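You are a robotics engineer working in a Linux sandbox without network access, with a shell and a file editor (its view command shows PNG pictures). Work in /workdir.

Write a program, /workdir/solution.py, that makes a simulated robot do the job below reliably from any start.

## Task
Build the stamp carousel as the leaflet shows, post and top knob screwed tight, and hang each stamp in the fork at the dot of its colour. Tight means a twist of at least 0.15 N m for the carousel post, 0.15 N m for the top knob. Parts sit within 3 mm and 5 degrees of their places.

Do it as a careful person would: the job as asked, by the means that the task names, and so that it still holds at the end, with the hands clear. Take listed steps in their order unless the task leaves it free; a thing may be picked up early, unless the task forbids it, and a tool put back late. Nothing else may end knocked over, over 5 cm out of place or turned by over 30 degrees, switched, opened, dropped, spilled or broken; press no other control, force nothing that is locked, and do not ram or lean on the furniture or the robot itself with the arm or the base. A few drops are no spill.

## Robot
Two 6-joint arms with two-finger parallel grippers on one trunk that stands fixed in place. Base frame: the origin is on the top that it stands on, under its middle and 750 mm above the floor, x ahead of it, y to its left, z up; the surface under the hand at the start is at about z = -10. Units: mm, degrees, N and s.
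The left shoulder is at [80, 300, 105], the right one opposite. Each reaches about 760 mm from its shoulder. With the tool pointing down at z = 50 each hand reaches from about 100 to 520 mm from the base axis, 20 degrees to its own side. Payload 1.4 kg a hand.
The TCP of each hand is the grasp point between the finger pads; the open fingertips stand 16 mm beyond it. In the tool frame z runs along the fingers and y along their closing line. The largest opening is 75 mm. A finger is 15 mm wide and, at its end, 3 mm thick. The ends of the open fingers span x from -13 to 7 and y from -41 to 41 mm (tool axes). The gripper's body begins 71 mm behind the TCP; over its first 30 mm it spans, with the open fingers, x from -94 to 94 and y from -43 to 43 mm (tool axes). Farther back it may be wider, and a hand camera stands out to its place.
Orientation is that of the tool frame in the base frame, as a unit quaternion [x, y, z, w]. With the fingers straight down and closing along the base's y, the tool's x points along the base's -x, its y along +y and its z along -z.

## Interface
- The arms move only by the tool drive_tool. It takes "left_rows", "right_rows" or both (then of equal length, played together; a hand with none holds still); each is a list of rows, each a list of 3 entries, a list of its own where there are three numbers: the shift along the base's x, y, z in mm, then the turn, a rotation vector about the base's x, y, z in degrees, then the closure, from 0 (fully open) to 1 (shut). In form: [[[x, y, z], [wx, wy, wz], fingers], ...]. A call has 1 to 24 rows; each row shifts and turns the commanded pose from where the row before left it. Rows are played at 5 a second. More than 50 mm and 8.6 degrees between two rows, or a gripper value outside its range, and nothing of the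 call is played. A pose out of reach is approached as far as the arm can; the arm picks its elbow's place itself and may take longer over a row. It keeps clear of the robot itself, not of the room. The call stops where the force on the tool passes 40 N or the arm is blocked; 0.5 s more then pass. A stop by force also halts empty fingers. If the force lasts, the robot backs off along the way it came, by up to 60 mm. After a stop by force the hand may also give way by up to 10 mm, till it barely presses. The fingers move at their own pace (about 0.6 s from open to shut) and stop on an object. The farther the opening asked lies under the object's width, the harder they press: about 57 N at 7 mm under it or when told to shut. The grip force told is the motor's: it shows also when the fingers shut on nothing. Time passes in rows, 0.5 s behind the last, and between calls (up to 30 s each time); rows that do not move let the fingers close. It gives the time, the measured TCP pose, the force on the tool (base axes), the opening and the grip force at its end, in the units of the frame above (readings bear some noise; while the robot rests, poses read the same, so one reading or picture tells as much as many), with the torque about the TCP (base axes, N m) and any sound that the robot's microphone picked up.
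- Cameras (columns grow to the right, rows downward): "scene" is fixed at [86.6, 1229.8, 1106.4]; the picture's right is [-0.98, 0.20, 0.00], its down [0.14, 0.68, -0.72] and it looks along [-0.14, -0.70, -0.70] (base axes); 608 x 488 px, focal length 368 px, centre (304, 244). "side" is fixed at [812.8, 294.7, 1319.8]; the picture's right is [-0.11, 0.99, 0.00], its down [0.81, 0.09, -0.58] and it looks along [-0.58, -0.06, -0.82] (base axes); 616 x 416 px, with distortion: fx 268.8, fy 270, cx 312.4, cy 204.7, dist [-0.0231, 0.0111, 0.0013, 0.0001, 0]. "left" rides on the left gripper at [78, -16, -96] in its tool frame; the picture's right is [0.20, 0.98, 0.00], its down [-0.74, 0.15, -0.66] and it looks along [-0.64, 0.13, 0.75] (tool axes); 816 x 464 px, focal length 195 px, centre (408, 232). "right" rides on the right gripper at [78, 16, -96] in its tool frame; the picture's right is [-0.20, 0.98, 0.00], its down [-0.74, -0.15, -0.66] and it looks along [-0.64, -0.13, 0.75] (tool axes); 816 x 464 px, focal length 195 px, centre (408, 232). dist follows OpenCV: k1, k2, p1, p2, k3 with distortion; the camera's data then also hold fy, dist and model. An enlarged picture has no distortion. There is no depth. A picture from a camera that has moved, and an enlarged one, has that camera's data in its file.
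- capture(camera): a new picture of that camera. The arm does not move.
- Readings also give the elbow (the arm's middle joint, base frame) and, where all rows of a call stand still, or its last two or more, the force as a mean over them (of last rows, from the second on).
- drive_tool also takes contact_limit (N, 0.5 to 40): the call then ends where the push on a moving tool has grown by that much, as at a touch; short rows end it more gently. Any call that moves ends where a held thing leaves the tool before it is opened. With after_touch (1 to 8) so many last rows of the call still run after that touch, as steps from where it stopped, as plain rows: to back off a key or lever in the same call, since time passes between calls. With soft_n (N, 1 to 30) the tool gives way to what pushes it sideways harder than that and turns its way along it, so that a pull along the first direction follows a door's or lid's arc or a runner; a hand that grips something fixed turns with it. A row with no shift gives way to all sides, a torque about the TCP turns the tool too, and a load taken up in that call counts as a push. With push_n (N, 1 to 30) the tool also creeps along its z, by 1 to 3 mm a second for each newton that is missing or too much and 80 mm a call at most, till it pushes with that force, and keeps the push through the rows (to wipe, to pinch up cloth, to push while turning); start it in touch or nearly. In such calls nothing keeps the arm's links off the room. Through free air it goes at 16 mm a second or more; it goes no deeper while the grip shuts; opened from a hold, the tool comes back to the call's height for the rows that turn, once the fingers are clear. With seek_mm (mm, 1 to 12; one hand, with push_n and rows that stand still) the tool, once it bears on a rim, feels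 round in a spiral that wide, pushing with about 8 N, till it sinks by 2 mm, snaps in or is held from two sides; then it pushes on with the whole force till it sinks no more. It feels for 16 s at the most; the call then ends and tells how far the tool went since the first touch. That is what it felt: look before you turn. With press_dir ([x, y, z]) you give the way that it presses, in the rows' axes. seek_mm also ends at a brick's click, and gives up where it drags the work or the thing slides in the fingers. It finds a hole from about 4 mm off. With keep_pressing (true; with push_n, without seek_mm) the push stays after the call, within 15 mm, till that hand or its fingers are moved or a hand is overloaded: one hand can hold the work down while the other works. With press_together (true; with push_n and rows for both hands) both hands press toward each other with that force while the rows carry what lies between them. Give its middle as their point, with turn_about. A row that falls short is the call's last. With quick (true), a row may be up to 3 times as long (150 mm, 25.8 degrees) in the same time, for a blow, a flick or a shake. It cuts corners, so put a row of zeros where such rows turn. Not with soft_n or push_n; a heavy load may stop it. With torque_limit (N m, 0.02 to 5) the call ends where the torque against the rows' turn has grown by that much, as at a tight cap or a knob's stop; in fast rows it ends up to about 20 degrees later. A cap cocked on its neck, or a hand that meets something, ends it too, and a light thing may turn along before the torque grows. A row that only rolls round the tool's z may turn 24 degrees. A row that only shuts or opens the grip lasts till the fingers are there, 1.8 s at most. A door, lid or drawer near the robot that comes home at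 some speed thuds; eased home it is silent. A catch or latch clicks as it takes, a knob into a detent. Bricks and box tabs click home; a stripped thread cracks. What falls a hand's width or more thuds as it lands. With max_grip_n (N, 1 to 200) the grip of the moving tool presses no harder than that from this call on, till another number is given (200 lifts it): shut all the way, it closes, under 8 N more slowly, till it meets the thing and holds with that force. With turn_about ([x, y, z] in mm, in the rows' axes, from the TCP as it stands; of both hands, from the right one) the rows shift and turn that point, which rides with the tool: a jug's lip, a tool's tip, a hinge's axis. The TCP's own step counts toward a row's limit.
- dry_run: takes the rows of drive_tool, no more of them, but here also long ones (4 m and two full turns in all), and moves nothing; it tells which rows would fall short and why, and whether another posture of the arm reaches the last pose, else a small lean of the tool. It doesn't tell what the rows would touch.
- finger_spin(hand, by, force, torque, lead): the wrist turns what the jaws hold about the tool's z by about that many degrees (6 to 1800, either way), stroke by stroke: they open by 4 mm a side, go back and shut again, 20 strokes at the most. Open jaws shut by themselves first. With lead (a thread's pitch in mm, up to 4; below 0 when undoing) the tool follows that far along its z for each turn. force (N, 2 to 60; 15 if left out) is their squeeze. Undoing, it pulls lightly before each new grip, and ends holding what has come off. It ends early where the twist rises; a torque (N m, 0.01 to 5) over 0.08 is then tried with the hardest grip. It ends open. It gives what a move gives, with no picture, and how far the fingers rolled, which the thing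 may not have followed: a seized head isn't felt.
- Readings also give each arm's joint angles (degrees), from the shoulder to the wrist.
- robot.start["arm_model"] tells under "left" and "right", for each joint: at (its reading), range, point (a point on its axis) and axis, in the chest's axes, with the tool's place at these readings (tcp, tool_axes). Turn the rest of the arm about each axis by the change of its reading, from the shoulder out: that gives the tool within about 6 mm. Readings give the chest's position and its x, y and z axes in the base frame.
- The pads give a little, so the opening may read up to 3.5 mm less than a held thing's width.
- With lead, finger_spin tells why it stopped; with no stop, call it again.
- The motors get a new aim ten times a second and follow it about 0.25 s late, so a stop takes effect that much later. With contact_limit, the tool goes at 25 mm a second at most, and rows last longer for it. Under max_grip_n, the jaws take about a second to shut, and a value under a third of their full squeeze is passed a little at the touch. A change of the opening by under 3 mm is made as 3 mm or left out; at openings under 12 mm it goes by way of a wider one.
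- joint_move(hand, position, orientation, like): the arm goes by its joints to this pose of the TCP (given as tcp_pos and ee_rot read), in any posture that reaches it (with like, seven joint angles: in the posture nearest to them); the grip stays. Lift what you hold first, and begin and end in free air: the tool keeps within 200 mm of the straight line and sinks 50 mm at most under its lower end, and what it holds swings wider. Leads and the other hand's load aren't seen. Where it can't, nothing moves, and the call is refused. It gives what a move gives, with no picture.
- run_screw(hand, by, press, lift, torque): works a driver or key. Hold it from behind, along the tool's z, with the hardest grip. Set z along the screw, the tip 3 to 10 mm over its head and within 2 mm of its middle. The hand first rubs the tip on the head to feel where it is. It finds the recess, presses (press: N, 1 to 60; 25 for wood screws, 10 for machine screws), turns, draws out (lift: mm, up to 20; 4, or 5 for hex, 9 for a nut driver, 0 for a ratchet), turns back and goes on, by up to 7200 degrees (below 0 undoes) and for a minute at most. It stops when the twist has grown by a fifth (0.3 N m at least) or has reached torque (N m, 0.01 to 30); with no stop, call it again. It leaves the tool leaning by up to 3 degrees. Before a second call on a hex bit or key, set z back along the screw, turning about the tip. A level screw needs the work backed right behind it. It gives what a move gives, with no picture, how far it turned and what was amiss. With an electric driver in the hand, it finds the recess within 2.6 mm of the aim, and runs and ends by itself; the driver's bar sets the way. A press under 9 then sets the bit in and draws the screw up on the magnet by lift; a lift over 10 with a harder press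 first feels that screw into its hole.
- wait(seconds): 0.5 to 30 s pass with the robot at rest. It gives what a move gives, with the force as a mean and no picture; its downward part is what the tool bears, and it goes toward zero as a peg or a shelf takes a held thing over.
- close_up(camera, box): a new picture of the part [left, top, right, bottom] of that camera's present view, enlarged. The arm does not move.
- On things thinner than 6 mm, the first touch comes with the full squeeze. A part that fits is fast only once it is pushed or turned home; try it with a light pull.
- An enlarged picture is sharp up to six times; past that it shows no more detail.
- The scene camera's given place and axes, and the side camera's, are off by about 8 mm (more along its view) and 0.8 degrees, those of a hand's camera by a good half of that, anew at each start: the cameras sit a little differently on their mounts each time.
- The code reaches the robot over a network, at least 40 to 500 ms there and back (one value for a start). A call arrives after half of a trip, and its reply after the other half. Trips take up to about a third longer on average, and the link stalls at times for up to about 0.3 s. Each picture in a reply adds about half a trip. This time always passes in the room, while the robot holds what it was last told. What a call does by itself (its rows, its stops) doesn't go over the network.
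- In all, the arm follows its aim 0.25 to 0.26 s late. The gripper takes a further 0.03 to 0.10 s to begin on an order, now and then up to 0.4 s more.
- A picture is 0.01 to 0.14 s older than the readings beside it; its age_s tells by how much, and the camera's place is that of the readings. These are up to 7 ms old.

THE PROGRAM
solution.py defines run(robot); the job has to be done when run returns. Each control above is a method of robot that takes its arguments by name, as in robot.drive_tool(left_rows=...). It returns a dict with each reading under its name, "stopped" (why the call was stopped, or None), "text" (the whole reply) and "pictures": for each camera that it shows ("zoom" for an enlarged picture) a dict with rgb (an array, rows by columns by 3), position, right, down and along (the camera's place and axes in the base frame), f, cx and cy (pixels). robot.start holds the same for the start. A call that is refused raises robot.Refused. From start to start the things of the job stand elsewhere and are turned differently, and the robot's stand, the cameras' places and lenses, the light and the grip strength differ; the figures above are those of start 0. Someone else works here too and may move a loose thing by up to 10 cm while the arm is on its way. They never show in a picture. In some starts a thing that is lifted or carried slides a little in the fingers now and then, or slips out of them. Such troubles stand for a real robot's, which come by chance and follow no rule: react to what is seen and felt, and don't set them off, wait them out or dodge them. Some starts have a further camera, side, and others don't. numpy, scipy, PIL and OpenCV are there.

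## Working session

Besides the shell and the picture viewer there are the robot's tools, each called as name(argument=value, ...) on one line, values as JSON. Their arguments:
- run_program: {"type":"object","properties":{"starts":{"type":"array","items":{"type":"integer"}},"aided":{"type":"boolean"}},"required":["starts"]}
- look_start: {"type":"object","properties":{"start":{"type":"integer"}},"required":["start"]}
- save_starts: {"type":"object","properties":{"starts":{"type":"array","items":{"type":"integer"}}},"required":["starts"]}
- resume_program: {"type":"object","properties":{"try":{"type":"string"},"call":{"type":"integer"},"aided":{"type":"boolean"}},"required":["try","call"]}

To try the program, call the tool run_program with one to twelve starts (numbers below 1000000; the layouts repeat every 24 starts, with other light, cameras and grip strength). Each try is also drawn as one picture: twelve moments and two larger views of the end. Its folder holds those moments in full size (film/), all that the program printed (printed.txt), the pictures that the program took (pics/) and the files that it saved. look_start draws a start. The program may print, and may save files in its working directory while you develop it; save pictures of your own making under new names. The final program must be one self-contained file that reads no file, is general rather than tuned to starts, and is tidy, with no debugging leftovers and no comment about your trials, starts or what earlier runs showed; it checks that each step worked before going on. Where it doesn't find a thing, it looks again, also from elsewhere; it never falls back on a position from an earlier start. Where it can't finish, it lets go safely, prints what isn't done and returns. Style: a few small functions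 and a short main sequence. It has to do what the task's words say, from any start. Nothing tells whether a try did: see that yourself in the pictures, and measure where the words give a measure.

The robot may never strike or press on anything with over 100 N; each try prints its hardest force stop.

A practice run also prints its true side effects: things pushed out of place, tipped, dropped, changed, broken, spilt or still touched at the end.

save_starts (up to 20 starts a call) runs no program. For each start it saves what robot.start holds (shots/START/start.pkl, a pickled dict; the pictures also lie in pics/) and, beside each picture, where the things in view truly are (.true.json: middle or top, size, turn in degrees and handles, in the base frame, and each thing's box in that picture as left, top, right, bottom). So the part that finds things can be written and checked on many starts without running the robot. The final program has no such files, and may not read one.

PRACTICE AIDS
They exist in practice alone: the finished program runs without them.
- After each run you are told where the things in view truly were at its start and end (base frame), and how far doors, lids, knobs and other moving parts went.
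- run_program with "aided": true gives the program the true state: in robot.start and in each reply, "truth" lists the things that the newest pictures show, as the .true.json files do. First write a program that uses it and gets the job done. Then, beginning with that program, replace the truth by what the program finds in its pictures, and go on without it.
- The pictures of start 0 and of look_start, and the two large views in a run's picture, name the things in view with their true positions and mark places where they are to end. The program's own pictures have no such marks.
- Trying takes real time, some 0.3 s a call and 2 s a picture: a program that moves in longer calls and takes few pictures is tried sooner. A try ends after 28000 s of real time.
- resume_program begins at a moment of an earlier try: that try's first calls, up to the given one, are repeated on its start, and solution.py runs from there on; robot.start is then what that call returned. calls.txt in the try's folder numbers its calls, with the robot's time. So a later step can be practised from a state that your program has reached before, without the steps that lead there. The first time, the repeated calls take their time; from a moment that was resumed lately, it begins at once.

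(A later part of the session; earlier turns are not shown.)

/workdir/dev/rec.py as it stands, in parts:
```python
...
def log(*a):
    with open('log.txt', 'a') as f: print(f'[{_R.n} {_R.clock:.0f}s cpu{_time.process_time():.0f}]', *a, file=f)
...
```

```bash
cd /workdir && cat > lg.sh <<'E'
#!/bin/bash
sed -n '/calib/,$p' /workdir/runs/$1/log.txt | tr -s ' ' | grep -v '^ \[' | sed 's/\.0\b//g; s/ cpu[0-9]*//; s/\[ /[/g; s/, /,/g' | cut -c1-${2:-260}
E
chmod +x lg.sh; ./lg.sh 013_start7 | sed 's/foot:\[370,164,5\]//'; ./lg.sh 013_start12 | grep -v 'stroke [1-5] ' | sed 's/lead.*F/F/'
```

```text
[34 38s] calib [array([[0. ,1. ,-1.09,1.13,3.38,-2.96],
[58 77s] [15 30 30 45 225 225 195 165 165 135 120 120 60]
[58 77s] grasp [3.96 24. 120. 60. ]
[60 80s] fit#15 post 0.46 at [558.03 181.67 7.95] lean 0.1 moved [0.9 -1.01 -0.05 -0.07 0.11 0.01]
[60 80s] settle [0.08 0.69 1.08 0.22 0.31 0.09] -> [0.08 0.69 1.08 0.22 0.31 0.09] calls 0
[69 97s] settle [1.06 -0.52 0.59 0.04 -0.06 0.07] -> [-0.31 0.07 0.6 -0.06 0.05 0.04] calls 8
[72 101s] fit#16 post 0.46 at [558.53 181.71 36.99] lean 3.8 moved [-0.17 -0.09 2.17 -1.05 -3.52 0.17]
[72 101s] gap 15.1 post:[556,173,76] y-136 t0
[75 107s] fit#17 post 0.40 at [368.2 171.2 38.23] lean 0.6 moved [-0.25 -0.63 0.95 0.28 -0.17 0.01]
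[76 107s] fit#18 foot 0.81 at [372.36 170.48 0.18] lean 0 moved [1.05 0.03 0.18 0. -0. -0. ]
[79 112s] settle [3.87 -0.33 -4.05 -0.48 -0.36 0.09] -> [0.15 0.09 -0.07 0.1 0.04 -0.02] calls 3
[80 112s] fit#19 post 0.59 at [371.88 169.57 34.58] lean 3.7 moved [-0.36 -0.75 0.34 -3.27 1.59 0.59]
[81 112s] fit#20 foot 0.81 at [372.98 169.92 1.12] lean 0 moved [0.62 -0.56 0.94 0. -0. -0. ]
[89 126s] settle [-0.14 -2.32 0.5 3.37 -1.55 -0.62] -> [0.52 -1.16 0.66 -0.12 -0.19 0.03] calls 8
[90 126s] fit#21 post 0.62 at [372.2 171.16 34.6 ] lean 0.5 moved [-0.1 -0.01 0.14 0.33 -0.04 -0.27]
[91 126s] fit#22 foot 0.69 at [373.03 170.33 0.82] lean 0 moved [0.05 0.4 -0.3 -0. -0. -0. ]
[99 139s] settle [0.71 -0.48 0.23 -0.45 -0.15 0.3 ] -> [-0.45 1.59 -0.11 -0.12 0.19 0.31] calls 8
[102 143s] down 5 post [0.53 -0.87 32.22] lean 0.1 lead [0.53 0.54 0.75 -0.96 -0.45 -0.26] F [-0.4,-1.7,2] [0.12,0.1,-0.04] gap 15.1 52.7 post:[371,164,71] y-61 t1  y63 t0
[105 146s] down 10 post [0.05 -0.68 25.33] lean 0 lead [0.38 0.8 0.47 -0.74 0.25 -0.65] F [0.6,-0.4,1.7] [0.06,0.12,-0.05] gap 15.1 53.2 post:[371,164,64] y-61 t1  y63 t0
[108 149s] down 15 post [-0.88 -0.89 22.52] lean 0 lead [0.42 1.06 0.65 -1.19 0.51 0.02] F [0.6,-3.2,4.4] [0.12,-0.22,-0.01] gap 15.1 52.9 post:[370,164,61] y-61 t0  y63 t0
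[110 155s] None
[112 156s] turn 165 post [-0.91 0.94 21.76] lean 0.4 lead [0.59 1.61 -0.52 0.66 -0.27 1.11] F [-7,-1,1] [0.3,0.07,0.13] gap 15.1 53.1 post:[370,164,61] y134 t0  y63 t0
[115 163s] settle [1.13 -0.84 1.47 -0.17 0.08 -0.1 ] -> [0.55 -1.06 0.99 -0.1 -0.01 -0.21] calls 1
[120 173s] stroke 0 None post [-0.94 -0.17 21.19] lean 0.4 lead [0.62 1.03 -1.42 0.99 -0.96 0.86] F [-7.8,-0.4,-0.9] [0.1,-0.01,0.13] gap 15.8 7.8 post:[370,164,60] y-27 t0  y63 t0
[122 178s] settle [-0.54 -0.15 -0.22 -0.15 0.09 -0.19] -> [-0.54 -0.15 -0.22 -0.15 0.09 -0.19] calls 0
[127 187s] stroke 1 None post [-0.66 -0.23 21.82] lean 0.6 lead [0.69 0.84 -0.92 0.56 -1.09 1.07] F [-7.9,0.2,-0.9] [0.12,-0.07,0.1] gap 15.5 10.2 post:[370,164,60] y170 t0  y63 t0
[129 192s] settle [-0.66 -0.34 0.48 -0.27 0.02 -0.11] -> [-0.66 -0.34 0.48 -0.27 0.02 -0.11] calls 0
[134 202s] stroke 2 None post [-1.2 -0.98 20.69] lean 0.4 lead [0.76 1.07 -1.41 1. -0.97 1.02] F [-9.3,-0.5,-1.1] [0.12,-0.03,0.09] gap 15.5 10.5 post:[370,164,60] y8 t0  y63 t0
[136 207s] settle [-0.26 0.26 -0.21 -0.18 0.04 0.05] -> [-0.26 0.26 -0.21 -0.18 0.04 0.05] calls 0
[141 217s] stroke 3 None post [-0.62 0.04 20.88] lean 0.3 lead [0.51 1.1 -1.32 0.88 -0.87 0.84] F [-8.4,-0.3,-0.6] [0.13,0.01,0.07] gap 15.5 10.5 post:[370,164,59] y-154 t0  y63 t0
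[143 222s] settle [0.02 0.07 -0.34 -0.22 0.18 -0.08] -> [0.02 0.07 -0.34 -0.22 0.18 -0.08] calls 0
[148 232s] stroke 4 None post [-0.74 0.12 20.81] lean 0.6 lead [0.58 0.79 -0.83 0.38 -1. 0.93] F [-8.4,0.9,-0.8] [0.14,-0.14,0.09] gap 15.5 10.5 post:[370,164,59] y43 t0  y63 t0
[150 237s] settle [-1.36 0.45 -0.14 -0.16 0.34 -0.15] -> [-1.36 0.45 -0.14 -0.16 0.34 -0.15] calls 0
[155 246s] stroke 5 None post [-0.95 -0.21 19.88] lean 0.5 lead [0.55 0.8 -0.98 0.53 -0.84 0.9 ] F [-8.7,-0.3,-0.9] [0.15,-0.07,0.1] gap 15.5 10.8 post:[370,164,58] y-119 t0  y63 t0
[157 252s] settle [-0.52 0.38 0.06 -0.42 0.08 -0.12] -> [-0.52 0.38 0.06 -0.42 0.08 -0.12] calls 0
[162 261s] stroke 6 None post [-0.74 0.19 19.92] lean 0.7 lead [0.62 0.7 -0.72 0.24 -1.07 0.77] F [-8.1,-0.2,-0.7] [0.17,-0.1,0.1] gap 15.5 9.9 post:[370,164,58] y79 t0  y63 t0
[164 266s] settle [-0.51 0.48 -0.64 -0.42 0.08 -0.12] -> [-0.51 0.48 -0.64 -0.42 0.08 -0.12] calls 0
[169 276s] stroke 7 None post [-1.12 -1.07 19.86] lean 0.6 lead [0.63 0.76 -0.76 0.36 -0.75 1.15] F [-8.3,0,0.3] [0.12,-0.07,0.15] gap 15.5 9.9 post:[370,164,57] y-43 t0  y63 t0
[171 281s] settle [-0.41 0.79 -0.56 -0.33 0.38 -0.06] -> [-0.41 0.79 -0.56 -0.33 0.38 -0.06] calls 0
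[176 291s] stroke 8 None post [-1.09 -1.19 20.7 ] lean 0.6 lead [0.81 0.88 -0.64 0.22 -1. 1.19] F [-8.9,-0.2,0.6] [0.1,-0.13,0.15] gap 15.5 10.8 post:[370,164,57] y-44 t0  y63 t0
[180 299s] settle [-0.9 1.37 -0.9 -0.18 0.05 0.06] -> [-0.59 1.03 -0.93 -0.18 0.03 -0.01] calls 2
[185 309s] stroke 9 None post [-1.07 -0.44 19.61] lean 0.5 lead [0.7 0.93 -0.96 0.6 -0.78 1.38] F [-9,-0.5,0] [0.12,-0.11,0.17] gap 15.5 9.5 post:[370,164,57] y-44 t0  y63 t0
[189 317s] settle [-0.58 1.47 -1.7 -0.11 0.05 0.32] -> [0.37 -0.01 -0.48 -0.21 -0.04 0.11] calls 2
[194 327s] stroke 10 None post [-0.95 -0.23 19.69] lean 0.8 lead [0.72 0.58 -0.49 0.09 -0.87 1.2 ] F [-8.9,0.1,-2.6] [0.1,-0.18,0.13] gap 15.5 10.5 post:[370,164,57] y-44 t0  y63 t0
[199 337s] settle [-1.2 2.37 -1. -0.04 0.25 0.1 ] -> [-0.4 0.96 -0.15 -0.09 0.07 0.02] calls 3
[204 347s] stroke 11 None post [-0.85 1.21 18.82] lean 0.9 lead [0.78 0.57 -0.65 0.2 -1.04 1.15] F [-9.5,0.3,-0.7] [0.1,-0.17,0.15] gap 15.5 10.1 post:[370,164,57] y-44 t0  y63 t0
[206 352s] settle [-0.88 0.97 -0.93 -0.19 0.29 0.09] -> [-0.88 0.97 -0.93 -0.19 0.29 0.09] calls 0
[211 362s] stroke 12 None post [-1.01 -0.19 19.84] lean 0.6 lead [0.72 0.79 -0.75 0.28 -0.58 1.05] F [-8.1,0.3,0.1] [0.08,-0.18,0.15] gap 15.5 10.3 post:[370,164,57] y-44 t0  y63 t0
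[214 368s] settle [-1.68 1.28 -1.93 -0.35 0.08 0.15] -> [0.09 -0.14 0.1 -0.4 -0.33 0.06] calls 1
[219 378s] stroke 13 None post [-1.04 1.2 18.24] lean 1 lead [0.86 0.65 -0.86 0.44 -1.34 1.29] F [-9.2,0.3,-4] [0.12,-0.18,0.1] gap 15.5 10.4 post:[370,164,57] y-44 t0  y63 t0
[222 385s] settle [-1.38 1.47 -1.62 -0.23 0.15 0.07] -> [-0.09 0.45 -0.5 -0.23 -0.08 -0.1 ] calls 1
[227 394s] stroke 14 None post [-1.09 1.11 18.36] lean 1.1 lead [0.83 0.49 -0.62 0.13 -1.33 0.98] F [-9.1,-0.8,0.1] [0.15,-0.23,0.15] gap 15.5 10.4 post:[370,164,57] y-44 t0  y63 t0
[230 401s] settle [-1.49 1.79 -1.85 -0.34 0.35 0.09] -> [0.54 0.53 1.22 -0.28 -0.02 0.07] calls 1
[235 411s] stroke 15 None post [-1.83 0.73 18.43] lean 1.2 lead [0.76 0.26 -0.35 -0.18 -1.09 0.85] F [-9.2,-0.3,-3.6] [0.14,-0.23,0.17] gap 15.5 10.9 post:[370,164,57] y-45 t0  y63 t0
[241 419s] tight 2 post [0.89 -1.44 19.04] lean 0.2 lead [0.5 0.8 -1.09 1.17 -0.77 2.04] F [-7.5,1.9,0.4] [-0.12,-0.14,0.31] gap 15.1 53 post:[370,164,57] y-45 t0  y63 t0
[244 422s] tight 4 post [0.55 -1.79 19.15] lean 0.2 lead [0.53 -0.84 0.77 0.21 -0.88 2.29] F [0,-1.7,-0.2] [-0.1,0.04,0.38] gap 15.1 53 post:[370,164,57] y-47 t0  y63 t0
[247 425s] tight 6 post [0.56 -1.97 19.16] lean 0.2 lead [0.59 -0.6 0.43 0.38 -0.97 2.35] F [-1.7,-1.1,-0.4] [-0.19,0.05,0.33] gap 15.1 52.6 post:[370,164,57] y-49 t0  y63 t0
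[250 428s] tight 8 post [0.59 -1.96 19.08] lean 0.4 lead [0.38 0.19 -0.63 1.24 -0.57 2.1 ] F [-7.6,-0.3,0.3] [-0.08,-0.1,0.32] gap 15.1 52.9 post:[370,164,57] y-50 t0  y63 t0
[253 430s] tight 10 post [0.49 -2.01 19.16] lean 0.4 lead [0.47 -0.1 -0.4 1.37 -0.82 2.48] F [-5.3,0.9,-0.5] [-0.08,0.01,0.39] gap 15.1 52.9 post:[370,164,57] y-51 t0  y63 t0
[256 434s] tight 12 post [0.38 -1.91 19.2 ] lean 0.4 lead [0.51 0.41 -0.79 0.81 -0.84 2.24] F [-7,1,0.4] [-0.13,-0.16,0.37] gap 15.1 52.8 post:[370,164,57] y-53 t0  y63 t0
[259 436s] tight 14 post [0.15 -1.81 19.25] lean 0.3 lead [0.51 -0.42 0.07 0.95 -0.91 2.41] F [-4.3,-1.3,0] [-0.07,-0.01,0.4] gap 15.1 53.1 post:[370,164,57] y-54 t0  y63 t0
[262 439s] tight 16 post [0.19 -1.94 19.2 ] lean 0.3 lead [0.54 -0.15 -0.32 1.25 -1. 2.65] F [-6,-0.4,-0.6] [-0.12,0,0.36] gap 15.1 52.2 post:[370,164,57] y-55 t0  y63 t0
[264 444s] END
[35 37s] calib [array([[0.02,0.85,-0.94,-0.15,-0.18,-0.26],
[59 77s] [15 15 15 15 30 180 150 150 150 90 90 75 75]
[59 77s] grasp [4.62 24. 135. 30. ]
[61 80s] fit#16 post 0.46 at [532.51 138.03 8.36] lean 0.3 moved [-0.07 -0.35 0.36 0.19 0.21 0.02]
[61 80s] settle [-1.53 -0.44 1.89 -0.16 0.03 0.18] -> [-1.53 -0.44 1.89 -0.16 0.03 0.18] calls 0
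[63 85s] settle [0.64 1.47 -1.08 0.13 0.18 -0. ] -> [-0.06 0.15 -0.86 -0.04 0.21 -0.33] calls 1
[66 89s] fit#17 post 0.56 at [530.91 138.9 36.94] lean 0.4 moved [-0.67 0.15 0.4 0.08 0.29 -0.04]
[66 89s] gap 15.2 post:[527,139,80] y-147 t1
[69 94s] fit#18 post 0.61 at [377.27 111.71 36.61] lean 0.2 moved [-0.13 -0.05 0.12 0.04 -0.07 -0. ]
[70 94s] fit#19 foot 0.74 at [377.69 112.18 -0.28] lean 0 moved [-0.02 0.55 -0.28 -0. -0. -0. ]
[75 102s] settle [0.55 0.41 -2.88 0.07 0.15 0.19] -> [-0.2 -0.23 0.37 -0.03 -0.02 0.24] calls 5
[76 102s] fit#20 post 0.60 at [377.82 112.35 33.5 ] lean 0.2 moved [-0.06 -0.08 0.15 0.04 -0.21 0.12]
[77 102s] fit#21 foot 0.72 at [378.23 112.1 0.4 ] lean 0 moved [0.54 -0.08 0.69 -0. -0. -0. ]
[80 106s] down 5 post [-1.19 -0.2 29.67] lean 0.1 F [-0.7,0.7,1.5] [0.09,0.09,0.02] gap 15.2 55.9 post:[373,113,74] y-106 t0 foot:[373,113,10] y-59 t0
[83 110s] down 10 post [-0.63 -0.21 24.67] lean 0 F [0.7,-0.6,2.2] [0,0.08,0.09] gap 15.2 56.2 post:[373,113,69] y-106 t0 foot:[373,113,10] y-59 t0
[86 113s] down 15 post [-0.78 0.25 22.27] lean 0 F [0.9,-2.4,5.4] [-0.21,-0.03,0.08] gap 15.2 55.6 post:[373,113,66] y-105 t0 foot:[373,113,10] y-59 t0
[87 118s] None
[89 119s] turn 135 post [-0.64 0.65 21.74] lean 0.7 F [-7.4,1.9,1.6] [0.26,-0.07,0.12] gap 15.2 55.8 post:[373,113,66] y120 t0 foot:[373,113,10] y-59 t0
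[91 123s] settle [-0.63 -0.91 0.65 -0.08 -0.29 0.25] -> [-0.63 -0.91 0.65 -0.08 -0.29 0.25] calls 0
[95 132s] stroke 0 None post [-1.17 -1.14 21.36] lean 0.5 F [-9,2,0.3] [0.09,-0.09,0.12] gap 15.8 9.1 post:[373,113,66] y-12 t0 foot:[373,113,10] y-59 t0
[98 139s] settle [-0.73 -1.22 0.83 0.02 -0.15 0.17] -> [-0.63 -1.22 0.64 0.02 -0.15 0.17] calls 1
[104 152s] settle [-0.43 -1.12 1.13 0.11 0.02 0.07] -> [-0.43 -1.12 1.13 0.11 0.02 0.07] calls 0
[110 166s] settle [-0.24 -0.72 0.93 0.1 -0.13 0.31] -> [-0.24 -0.72 0.93 0.1 -0.13 0.31] calls 0
[116 179s] settle [0.04 -0.79 0.86 -0.14 -0.3 0.01] -> [0.04 -0.79 0.86 -0.14 -0.3 0.01] calls 0
[122 193s] settle [-0.54 -0.12 1.13 0.15 0. 0.44] -> [-0.54 -0.12 1.13 0.15 0. 0.44] calls 0
[128 207s] settle [0.14 -0.71 1.14 0.1 -0.13 0.31] -> [0.14 -0.71 1.14 0.1 -0.13 0.31] calls 0
[132 215s] stroke 6 None post [-0.94 -0.56 18.65] lean 0.4 F [-9.4,2.5,-0.5] [0.15,-0.05,0.1] gap 15.5 15.9 post:[373,113,63] y-94 t0 foot:[373,113,10] y-59 t0
[134 220s] settle [-0.06 -0.5 1.14 -0.03 -0.05 0.29] -> [-0.06 -0.5 1.14 -0.03 -0.05 0.29] calls 0
[138 229s] stroke 7 None post [-1.24 0.05 18.61] lean 0.7 F [-9.6,2.9,-0.1] [0.08,-0.15,0.11] gap 15.5 16.1 post:[373,113,63] y133 t0 foot:[373,113,10] y-59 t0
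[140 234s] settle [-0.38 -0.21 1.55 0.09 -0.27 0.55] -> [-0.38 -0.21 1.55 0.09 -0.27 0.55] calls 0
[144 242s] stroke 8 None post [-1. -0.28 18.15] lean 0.4 F [-8.5,2.5,-0.7] [0.19,0,0.12] gap 15.5 16.2 post:[373,114,63] y-3 t0 foot:[373,113,10] y-59 t0
[146 247s] settle [0.53 0.21 1.16 -0.08 -0.29 0.25] -> [0.53 0.21 1.16 -0.08 -0.29 0.25] calls 0
[150 256s] stroke 9 None post [-1.97 -3.83 18.68] lean 0.4 F [-9.2,2.2,-0.6] [0.09,-0.08,0.16] gap 15.5 11.6 post:[373,114,62] y-86 t0 foot:[373,114,10] y-59 t0
[152 261s] settle [0.32 -0.08 0.78 -0.24 -0.45 0.09] -> [0.32 -0.08 0.78 -0.24 -0.45 0.09] calls 0
[156 270s] stroke 10 None post [-2.21 -4.63 18.89] lean 0.6 F [-10.5,2.1,0.2] [0.05,-0.15,0.11] gap 15.5 11.2 post:[373,114,62] y-86 t0 foot:[373,114,10] y-59 t0
[158 275s] settle [0.74 0.22 0.07 -0.23 -0.35 0.47] -> [0.74 0.22 0.07 -0.23 -0.35 0.47] calls 0
[162 283s] stroke 11 None post [-2.24 -4.95 19.1 ] lean 0.6 F [-10,1.8,-0.8] [0.07,-0.03,0.15] gap 15.5 10.4 post:[373,114,62] y-86 t0 foot:[373,114,10] y-59 t0
[164 288s] settle [0.43 0.52 0.58 -0.3 -0.35 0.2 ] -> [0.43 0.52 0.58 -0.3 -0.35 0.2 ] calls 0
[168 296s] stroke 12 None post [-2.23 -5.17 19.12] lean 0.7 F [-9.2,1.7,0.3] [0.06,0.01,0.13] gap 15.5 10.4 post:[373,114,62] y-86 t0 foot:[373,114,10] y-59 t0
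[171 303s] settle [0.74 1.48 1.6 -0.42 -0.51 0.52] -> [0.4 0.82 1.25 -0.28 -0.47 0.3 ] calls 1
[175 312s] stroke 13 None post [-2.02 -3.73 18.27] lean 0.3 F [-9.5,2.1,-0.4] [0.07,-0.08,0.16] gap 15.5 11.6 post:[373,114,62] y-87 t0 foot:[373,114,10] y-59 t0
[178 318s] settle [0.94 1.28 1.6 -0.44 -0.52 0.63] -> [0.36 -0.06 1.34 -0.41 -0.49 0.38] calls 1
[182 327s] stroke 14 None post [-2.12 -4.44 17.98] lean 0.4 F [-9.6,2.1,0.1] [0.05,-0.11,0.14] gap 15.5 11.2 post:[373,114,62] y-87 t0 foot:[373,114,10] y-59 t0
[185 333s] settle [1.44 2.07 1.3 -0.15 -0.67 0.55] -> [-0.02 1.37 0.72 -0.08 -0.43 0.34] calls 1
[189 342s] stroke 15 None post [-2.32 -4.48 18.67] lean 0.4 F [-9,2,0.2] [0.08,-0.08,0.17] gap 15.5 10.6 post:[373,114,62] y-87 t0 foot:[373,114,10] y-59 t0
[195 350s] tight 2 post [-1.02 -2.73 19.92] lean 0.3 F [-7.2,2.9,0.8] [-0.27,0.17,0.28] gap 15.2 55.4 post:[373,114,62] y-87 t0 foot:[373,114,10] y-59 t0
[198 353s] tight 4 post [-0.63 -2.67 20.17] lean 0.3 F [-7.3,2.4,0] [-0.13,0.2,0.29] gap 15.2 55.9 post:[373,114,62] y-89 t0 foot:[373,114,10] y-59 t0
[201 356s] tight 6 post [-0.67 -2.76 20.16] lean 0.3 F [-6.2,2.6,-0.6] [-0.1,0.31,0.33] gap 15.2 56.5 post:[373,114,62] y-91 t0 foot:[373,114,10] y-59 t0
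[204 359s] tight 8 post [-0.7 -2.81 20.27] lean 0.5 F [-6.5,1.6,0] [-0.1,0.3,0.3] gap 15.2 56 post:[373,114,62] y-93 t0 foot:[373,114,10] y-59 t0
[207 362s] tight 10 post [-0.77 -2.84 20.26] lean 0.5 F [-5.6,2.6,-0.6] [-0.06,0.3,0.33] gap 15.2 56.1 post:[373,114,62] y-94 t0 foot:[373,114,10] y-59 t0
[210 364s] tight 12 post [-0.83 -2.87 20.25] lean 0.5 F [-8.1,3.4,-0.6] [-0.07,0.2,0.36] gap 15.2 55.7 post:[373,114,62] y-96 t0 foot:[373,114,10] y-59 t0
[213 367s] tight 14 post [-0.86 -2.95 20.23] lean 0.5 F [-7.1,2,-0.3] [-0.1,0.23,0.35] gap 15.2 56.4 post:[373,114,62] y-98 t0 foot:[373,114,10] y-59 t0
[216 370s] tight 16 post [-0.97 -2.94 20.22] lean 0.5 F [-7.1,3.6,-0.8] [-0.16,0.15,0.36] gap 15.2 55.6 post:[373,114,62] y-100 t0 foot:[373,114,10] y-59 t0
[218 375s] END
```

```bash
cd /workdir && ls && wc -l src/* dev/*.py
```

```text
__pycache__
dev
ed.py
lay.py
lg.sh
mk.sh
mont.py
pics
plan.py
runs
shots
solution.py
src
start0
  114 src/10_geom.py
   56 src/15_kin.py
  152 src/20_arm.py
  138 src/25_parts.py
  157 src/30_view.py
  106 src/35_calib.py
  133 src/40_plan.py
   26 src/50_survey.py
   59 src/60_skills.py
   50 dev/a1.py
    7 dev/a2.py
   41 dev/a3.py
   38 dev/a4.py
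   49 dev/aid.py
   16 dev/b1.py
    5 dev/b2.py
   16 dev/b3.py
   41 dev/b4.py
   28 dev/b5.py
    8 dev/b6.py
   27 dev/e1.py
   22 dev/e2.py
   12 dev/e3.py
   25 dev/e4.py
   17 dev/e5.py
   19 dev/f1.py
   36 dev/f2.py
   23 dev/kin0.py
   75 dev/lib0.py
   61 dev/off.py
   39 dev/rec.py
    9 dev/show.py
    8 dev/truth.py
   37 dev/v0.py
 1650 total
```

```bash
cd /workdir && cat src/10_geom.py src/15_kin.py src/20_arm.py
```

```text
"""Builds the stamp carousel and hangs the stamps, guided by the hand cameras.

Poses are 4x4 matrices in a frame like the base frame, but with the desk top at z = 0.
A part's own frame has its origin in the middle of its underside and z along its axis.
Lengths are in mm and angles in degrees.
"""
import cv2
import numpy as np
from scipy import ndimage
from scipy.optimize import least_squares
from scipy.spatial.transform import Rotation

EX, EY, EZ = AXES = np.eye(3)


class Trouble(Exception):
    """A step did not work out."""


# ---------------------------------------------------------------- geometry

def norm(v):
    return np.sqrt(np.einsum("...i,...i", v, v))


def unit(v):
    return v / (norm(v)[..., None] + 1e-12)


def pose(position=(0, 0, 0), turn=(0, 0, 0)):
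    """Poses from positions and rotation vectors."""
    position, turn = np.broadcast_arrays(position, turn)
    matrices = Rotation.from_rotvec(np.radians(turn).reshape(-1, 3)).as_matrix()
    T = np.zeros(turn.shape[:-1] + (4, 4))
    T[..., :3, :3], T[..., :3, 3], T[..., 3, 3] = matrices.reshape(turn.shape + (3,)), position, 1
    return T


def turned(axis, angle, position=(0, 0, 0)):
    return pose(position, np.multiply.outer(angle, axis))


def lifted(T, height):
    return pose(np.multiply.outer(height, EZ)) @ T


def inv(T):
    return np.linalg.inv(T)


def apply(T, points):
    return np.asarray(points) @ T[:3, :3].T + T[:3, 3]


def nudged(T, twist):
    """T shifted by twist[:3] and turned about its own origin by twist[3:]."""
    out = pose(turn=twist[..., 3:]) @ T
    out[..., :3, 3] = T[..., :3, 3] + twist[..., :3]
    return out


def twist_between(A, B):
    turn = Rotation.from_matrix((B @ inv(A))[..., :3, :3]).as_rotvec(degrees=True)
    return np.concatenate([B[..., :3, 3] - A[..., :3, 3], turn], -1)


def aligned(T, axis=EZ):
    """T with its z turned onto an axis the short way."""
    cross = np.cross(T[:3, 2], axis)
    angle = np.degrees(np.arctan2(norm(cross), T[:3, 2] @ axis))
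    return nudged(T, np.r_[0, 0, 0, angle * unit(cross + 1e-9 * T[:3, 0])])


def lean(T):
    return np.degrees(np.arccos(np.clip(T[..., 2, 2], -1, 1)))


def heading(angle):
    a = np.radians(angle)
    return np.stack([np.cos(a), np.sin(a), 0 * a], -1)


def bearing(v):
    return np.degrees(np.arctan2(v[..., 1], v[..., 0]))


def wrap(angle):
    return (angle + 180) % 360 - 180


def grid(*axes):
    return np.stack(np.meshgrid(*axes, indexing="ij"), -1).reshape(-1, len(axes)).astype(float)


def segments(corners, step):
    """Points along a polyline, with its direction at each."""
    corners = np.asarray(corners, float)
    points, along = [], []
    for a, b in zip(corners, corners[1:]):
        n = max(1, int(norm(b - a) / step))
        points.append(a + np.outer((np.arange(n) + .5) / n, b - a))
        along.append(np.tile(unit(b - a), (n, 1)))
    return np.vstack(points), np.vstack(along)


def circle(centre, radius, step):
    angles = np.linspace(0, 360, max(12, int(6.3 * radius / step)), endpoint=False)
    return centre + radius * heading(angles), heading(angles + 90)


def joined(edges):
    return tuple(np.vstack(column) for column in zip(*edges))


# ---------------------------------------------------------------- kinematics

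JOINTS = [((0, 0, 0), EZ), ((20, 0, 0), EY), ((0, 0, 264), EY),
          ((245, 0, 60), EY), ((74, 0, 0), EZ), ((0, 0, 0), EX)]
FLANGE = pose((166.3, 0, -44), (0, 90, 0))
LOWEST = np.array([-140, -80, -58, -85, -85, -116])
HIGHEST = np.array([140, 110, 82, 86, 85, 116])
MASSES = [(0, (0, 0, 0)), (1.3, (0, 0, 132)), (1, (122, 0, 30)),
          (.45, (74, 0, 0)), (.9, (56, 0, 0)), (.2, (86, 0, -44))]


def links(q):
    """The poses of the six links and of the tool, from the shoulder's mount."""
    T, frames = np.eye(4), []
    for angle, (offset, axis) in zip(np.moveaxis(q, -1, 0), JOINTS):
        T = T @ turned(axis, angle, offset)
        frames.append(T)
    return frames + [T @ FLANGE]


def joints(T):
    """The angles that give a tool pose; the elbow comes out straight where it is too far."""
    W = T @ inv(FLANGE)
    wrist = W[..., :3, 3]
    swing = bearing(wrist)
    R = turned(EZ, -swing) @ W
    pitch = np.arctan2(-R[..., 2, 0], R[..., 0, 0])
    yaw = np.arcsin(np.clip(R[..., 1, 0], -1, 1))
    roll = np.arctan2(-R[..., 1, 2], R[..., 1, 1])
    out = norm(wrist[..., :2]) - 20 - 74 * np.cos(pitch)
    up = wrist[..., 2] + 74 * np.sin(pitch)
    upper, fore = 264, np.hypot(245, 60)
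    bend = np.arccos(np.clip((out ** 2 + up ** 2 - upper ** 2 - fore ** 2) / (2 * upper * fore), -1, 1))
    shoulder = np.arctan2(out, up) - np.arctan2(fore * np.sin(bend), upper + fore * np.cos(bend))
    elbow = bend - np.arctan2(245, 60)
    angles = np.radians(swing), shoulder, elbow, pitch - shoulder - elbow, yaw, roll
    return np.degrees(np.stack(angles, -1))


def slack(q):
    return np.minimum(q - LOWEST, HIGHEST - q).min(-1)


def torques(frames, point, force, carried_by=6):
    """The joints' torques (N m) under a force at a point."""
    moments = [(np.cross(point - T[..., :3, 3], force) * (T[..., :3, :3] @ axis)).sum(-1)
               for T, (_, axis) in zip(frames, JOINTS)]
    return np.stack(moments, -1) / 1000 * (np.arange(6) < carried_by)


def weight(q):
    frames = links(q)
    return sum(torques(frames, frames[i][..., :3, :] @ (*centre, 1), -9.81 * mass * EZ, i + 1)
               for i, (mass, centre) in enumerate(MASSES) if mass)


# ---------------------------------------------------------------- arms

# An arm's calibration, by rows: joint offsets, sag per N m, play, mount twist, camera twist.
USUAL = np.array([[0, 0, 0, -1, 0, 0], [0, .04, .06, .22, .85, 0], [.15, 0, 0, .1, .15, .3],
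                  [0, 0, 5, 0, -.8, 0], [0, 0, 0, 0, 0, 0]])
SPREAD = np.array([[.7, .7, .7, 2.5, 2.5, 2.5], [0, .04, .08, .3, .5, 0], [.07, .03, .03, .07, .1, .2],
                   [3, 3, 6, .5, .5, .1], [4, 4, 4, .5, .5, .5]])
CAMERAS = {"left": pose((77.9, -16.6, -96.8), (-34.32, -27.94, 74.72)),
           "right": pose((78.7, 17.3, -96.9), (-29.5, -36.24, 96.83))}
STIFFNESS = np.radians([80, 80, 80, 10, 10, 10])
WIDE_OPEN = 75


class Arm:
    """Moves an arm by its true joint angles, q, making up for its errors and its friction."""

    def __init__(self, robot, name):
        self.robot, self.name = robot, name
        self.nominal_mount = pose((60, 300 if name == "left" else -300, 105))
        self.calibration, self.play, self.load = USUAL.copy(), np.zeros(6), None
        self.motors = self.aim = self.reading(robot.start)
        self.gap = self.opening = robot.start[name + "_finger_gap"]
        self.aim_known, self.learnt = False, np.zeros((2, 6))

    @property
    def mount(self):
        return nudged(self.nominal_mount, self.calibration[3])

    @property
    def camera(self):
        return nudged(CAMERAS[self.name], self.calibration[4])

    @property
    def q(self):
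        return self.motors + self.error(self.motors, self.play)

    @property
    def tool(self):
        return self.tool_at(self.motors, self.play)

    def error(self, motors, play):
        offset, sag, backlash = self.calibration[:3]
        return offset + sag * weight(motors) - backlash * play

    def tool_at(self, motors, play):
        return self.mount @ links(motors + self.error(motors, play))[-1]

    def solve(self, T):
        return joints(inv(self.mount) @ T)

    def slack(self, q):
        return slack(q - self.calibration[0])

    def lead(self, q, sense):
        """How far each motor's aim must lead for the joint to move up (sense 1) or down (-1)."""
        frames = links(q)
        load = torques(frames, frames[-1][..., :3, 3], -(self.load.newtons if self.load else 0) * EZ)
        band = [.38, .33, .33, .8, .83, .85] + abs(weight(q) + load) * [0, .12, .12, .9, .9, 0]
        bias = -(.03 * weight(q) + load) / STIFFNESS + self.learnt.mean(0)
        return bias + sense * (band + (self.learnt[1] - self.learnt[0]) / 2)

    def learn(self, before):
        """Takes the leads at which freely moving joints came to rest as the measure of their friction."""
        moved = self.motors - before
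        for row, sense in enumerate((-1, 1)):
            surprise = (self.aim - self.motors - self.lead(self.motors, sense)).clip(-.6, .6)
            self.learnt[row] += .6 * surprise * ((sense * moved > .1) & (abs(surprise) < .6) | (sense * surprise > 0))
        self.learnt = self.learnt.clip(-.7, .7)

    def reading(self, reply):
        turn = Rotation.from_quat(reply[self.name + "_ee_rot"]).as_rotvec(degrees=True)
        return joints(inv(self.nominal_mount) @ pose(reply[self.name + "_tcp_pos"], turn))

    def take(self, reply):
        motors = self.reading(reply)
        self.play = np.clip(self.play + 4 * np.sign(self.aim - motors) * abs(motors - self.motors), -1, 1)
        self.motors, self.gap = motors, reply[self.name + "_finger_gap"]
        if self.load:
            self.load.T = self.tool @ self.load.in_hand

    def reset_aim(self):
        """Makes the commanded pose known again by setting it to where the arm is."""
        self.aim, self.aim_known = np.clip(self.motors, LOWEST - 1, HIGHEST + 1), True
        T = self.nominal_mount @ links(self.aim)[-1]
        like = self.robot.wait(seconds=.5)[self.name + "_joint angles"]
        self.take(self.robot.joint_move(hand=self.name, position=T[:3, 3].tolist(), like=like,
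                                        orientation=Rotation.from_matrix(T[:3, :3]).as_quat().tolist()))

    def drive(self, aims, pace=1., rest=4, **options):
        """Plays motor aims as evenly paced rows, then rows of rest. Gives the reason of a stop, if any."""
        if not self.aim_known:
            self.reset_aim()
        aims = resampled(np.vstack([self.aim, aims]), 8 * len(aims))
        T = links(aims)[-1]
        steps = twist_between(T[:-1], T[1:])
        way = np.r_[0, np.cumsum(np.maximum(norm(steps[:, :3]) / 45, norm(steps[:, 3:]) / 8) + 1e-6)]
        aims = np.vstack([resampled(aims, int(way[-1] / pace) + 1, way)] + rest * [aims[-1]])
        T = links(aims)[-1]
        closure = float(np.clip(1 - self.opening / WIDE_OPEN, 0, 1))
        rows = [[s[:3].tolist(), s[3:].tolist(), closure] for s in twist_between(T[:-1], T[1:]).round(5)]
        for first in range(0, len(rows), 24):
            reply = self.robot.drive_tool(**{self.name + "_rows": rows[first:first + 24]}, **options)
            self.aim = aims[:first + 25][-1]
            self.take(reply)
            if reply["stopped"]:
                self.aim, self.aim_known = self.motors, False
                return reply["stopped"]

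    def follow(self, path, pace=1., press=0., **options):
        """Moves through joint angles, bearing down with a force in N."""
        sense = np.zeros((len(path) + 1, 6))
        for i, step in enumerate(np.diff(np.vstack([self.q, path]), axis=0)):
            sense[i] = np.clip(sense[i - 1] + step / .15, -1, 1)
        sense = sense[:-1]
        frames = links(path)
        bearing_down = torques(frames, frames[-1][:, :3, 3], -press * EZ) / STIFFNESS
        return self.drive(path - self.error(path, sense) + self.lead(path, .95 * sense) + bearing_down,
                          pace, **options)

    def line(self, goal, pace=.25, **options):
        start = self.tool
        path = self.solve(nudged(start, np.outer(np.linspace(0, 1, 13)[1:], twist_between(start, goal))))
        if self.slack(path).min() < -1.5:
            raise Trouble("out of reach")
        if stop := self.follow(path, pace, **options):
            raise Trouble(stop)

    def settle(self, goal, tolerance=.6, tries=8):
        """Creeps the joints onto a nearby pose. Gives the shift that remains."""
        q = self.solve(goal)
        fine = tolerance * np.array([.08, .08, .1, .12, .16, .5])
        for _ in range(tries):
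            miss = twist_between(self.tool, goal)
            if norm(miss[:3] * [1, 1, .6]) < tolerance and norm(miss[3:]) < 1.2 * tolerance:
                break
            short, before = q - self.q, self.motors
            sense = np.sign(short) * np.where(short * self.play > 0, 1, .85) * (abs(short) > fine)
            if stop := self.drive([before + short + self.lead(q, sense)]):
                raise Trouble(stop)
            self.learn(before)
        return goal[:3, 3] - self.tool[:3, 3]

    def grip(self, opening, force=200):
        self.opening = opening
        self.drive([self.aim], rest=2, max_grip_n=force)


def resampled(path, steps, way=None):
    way = np.arange(len(path)) if way is None else way
    return np.stack([np.interp(np.linspace(0, way[-1], steps + 1), way, column) for column in path.T], -1)
```

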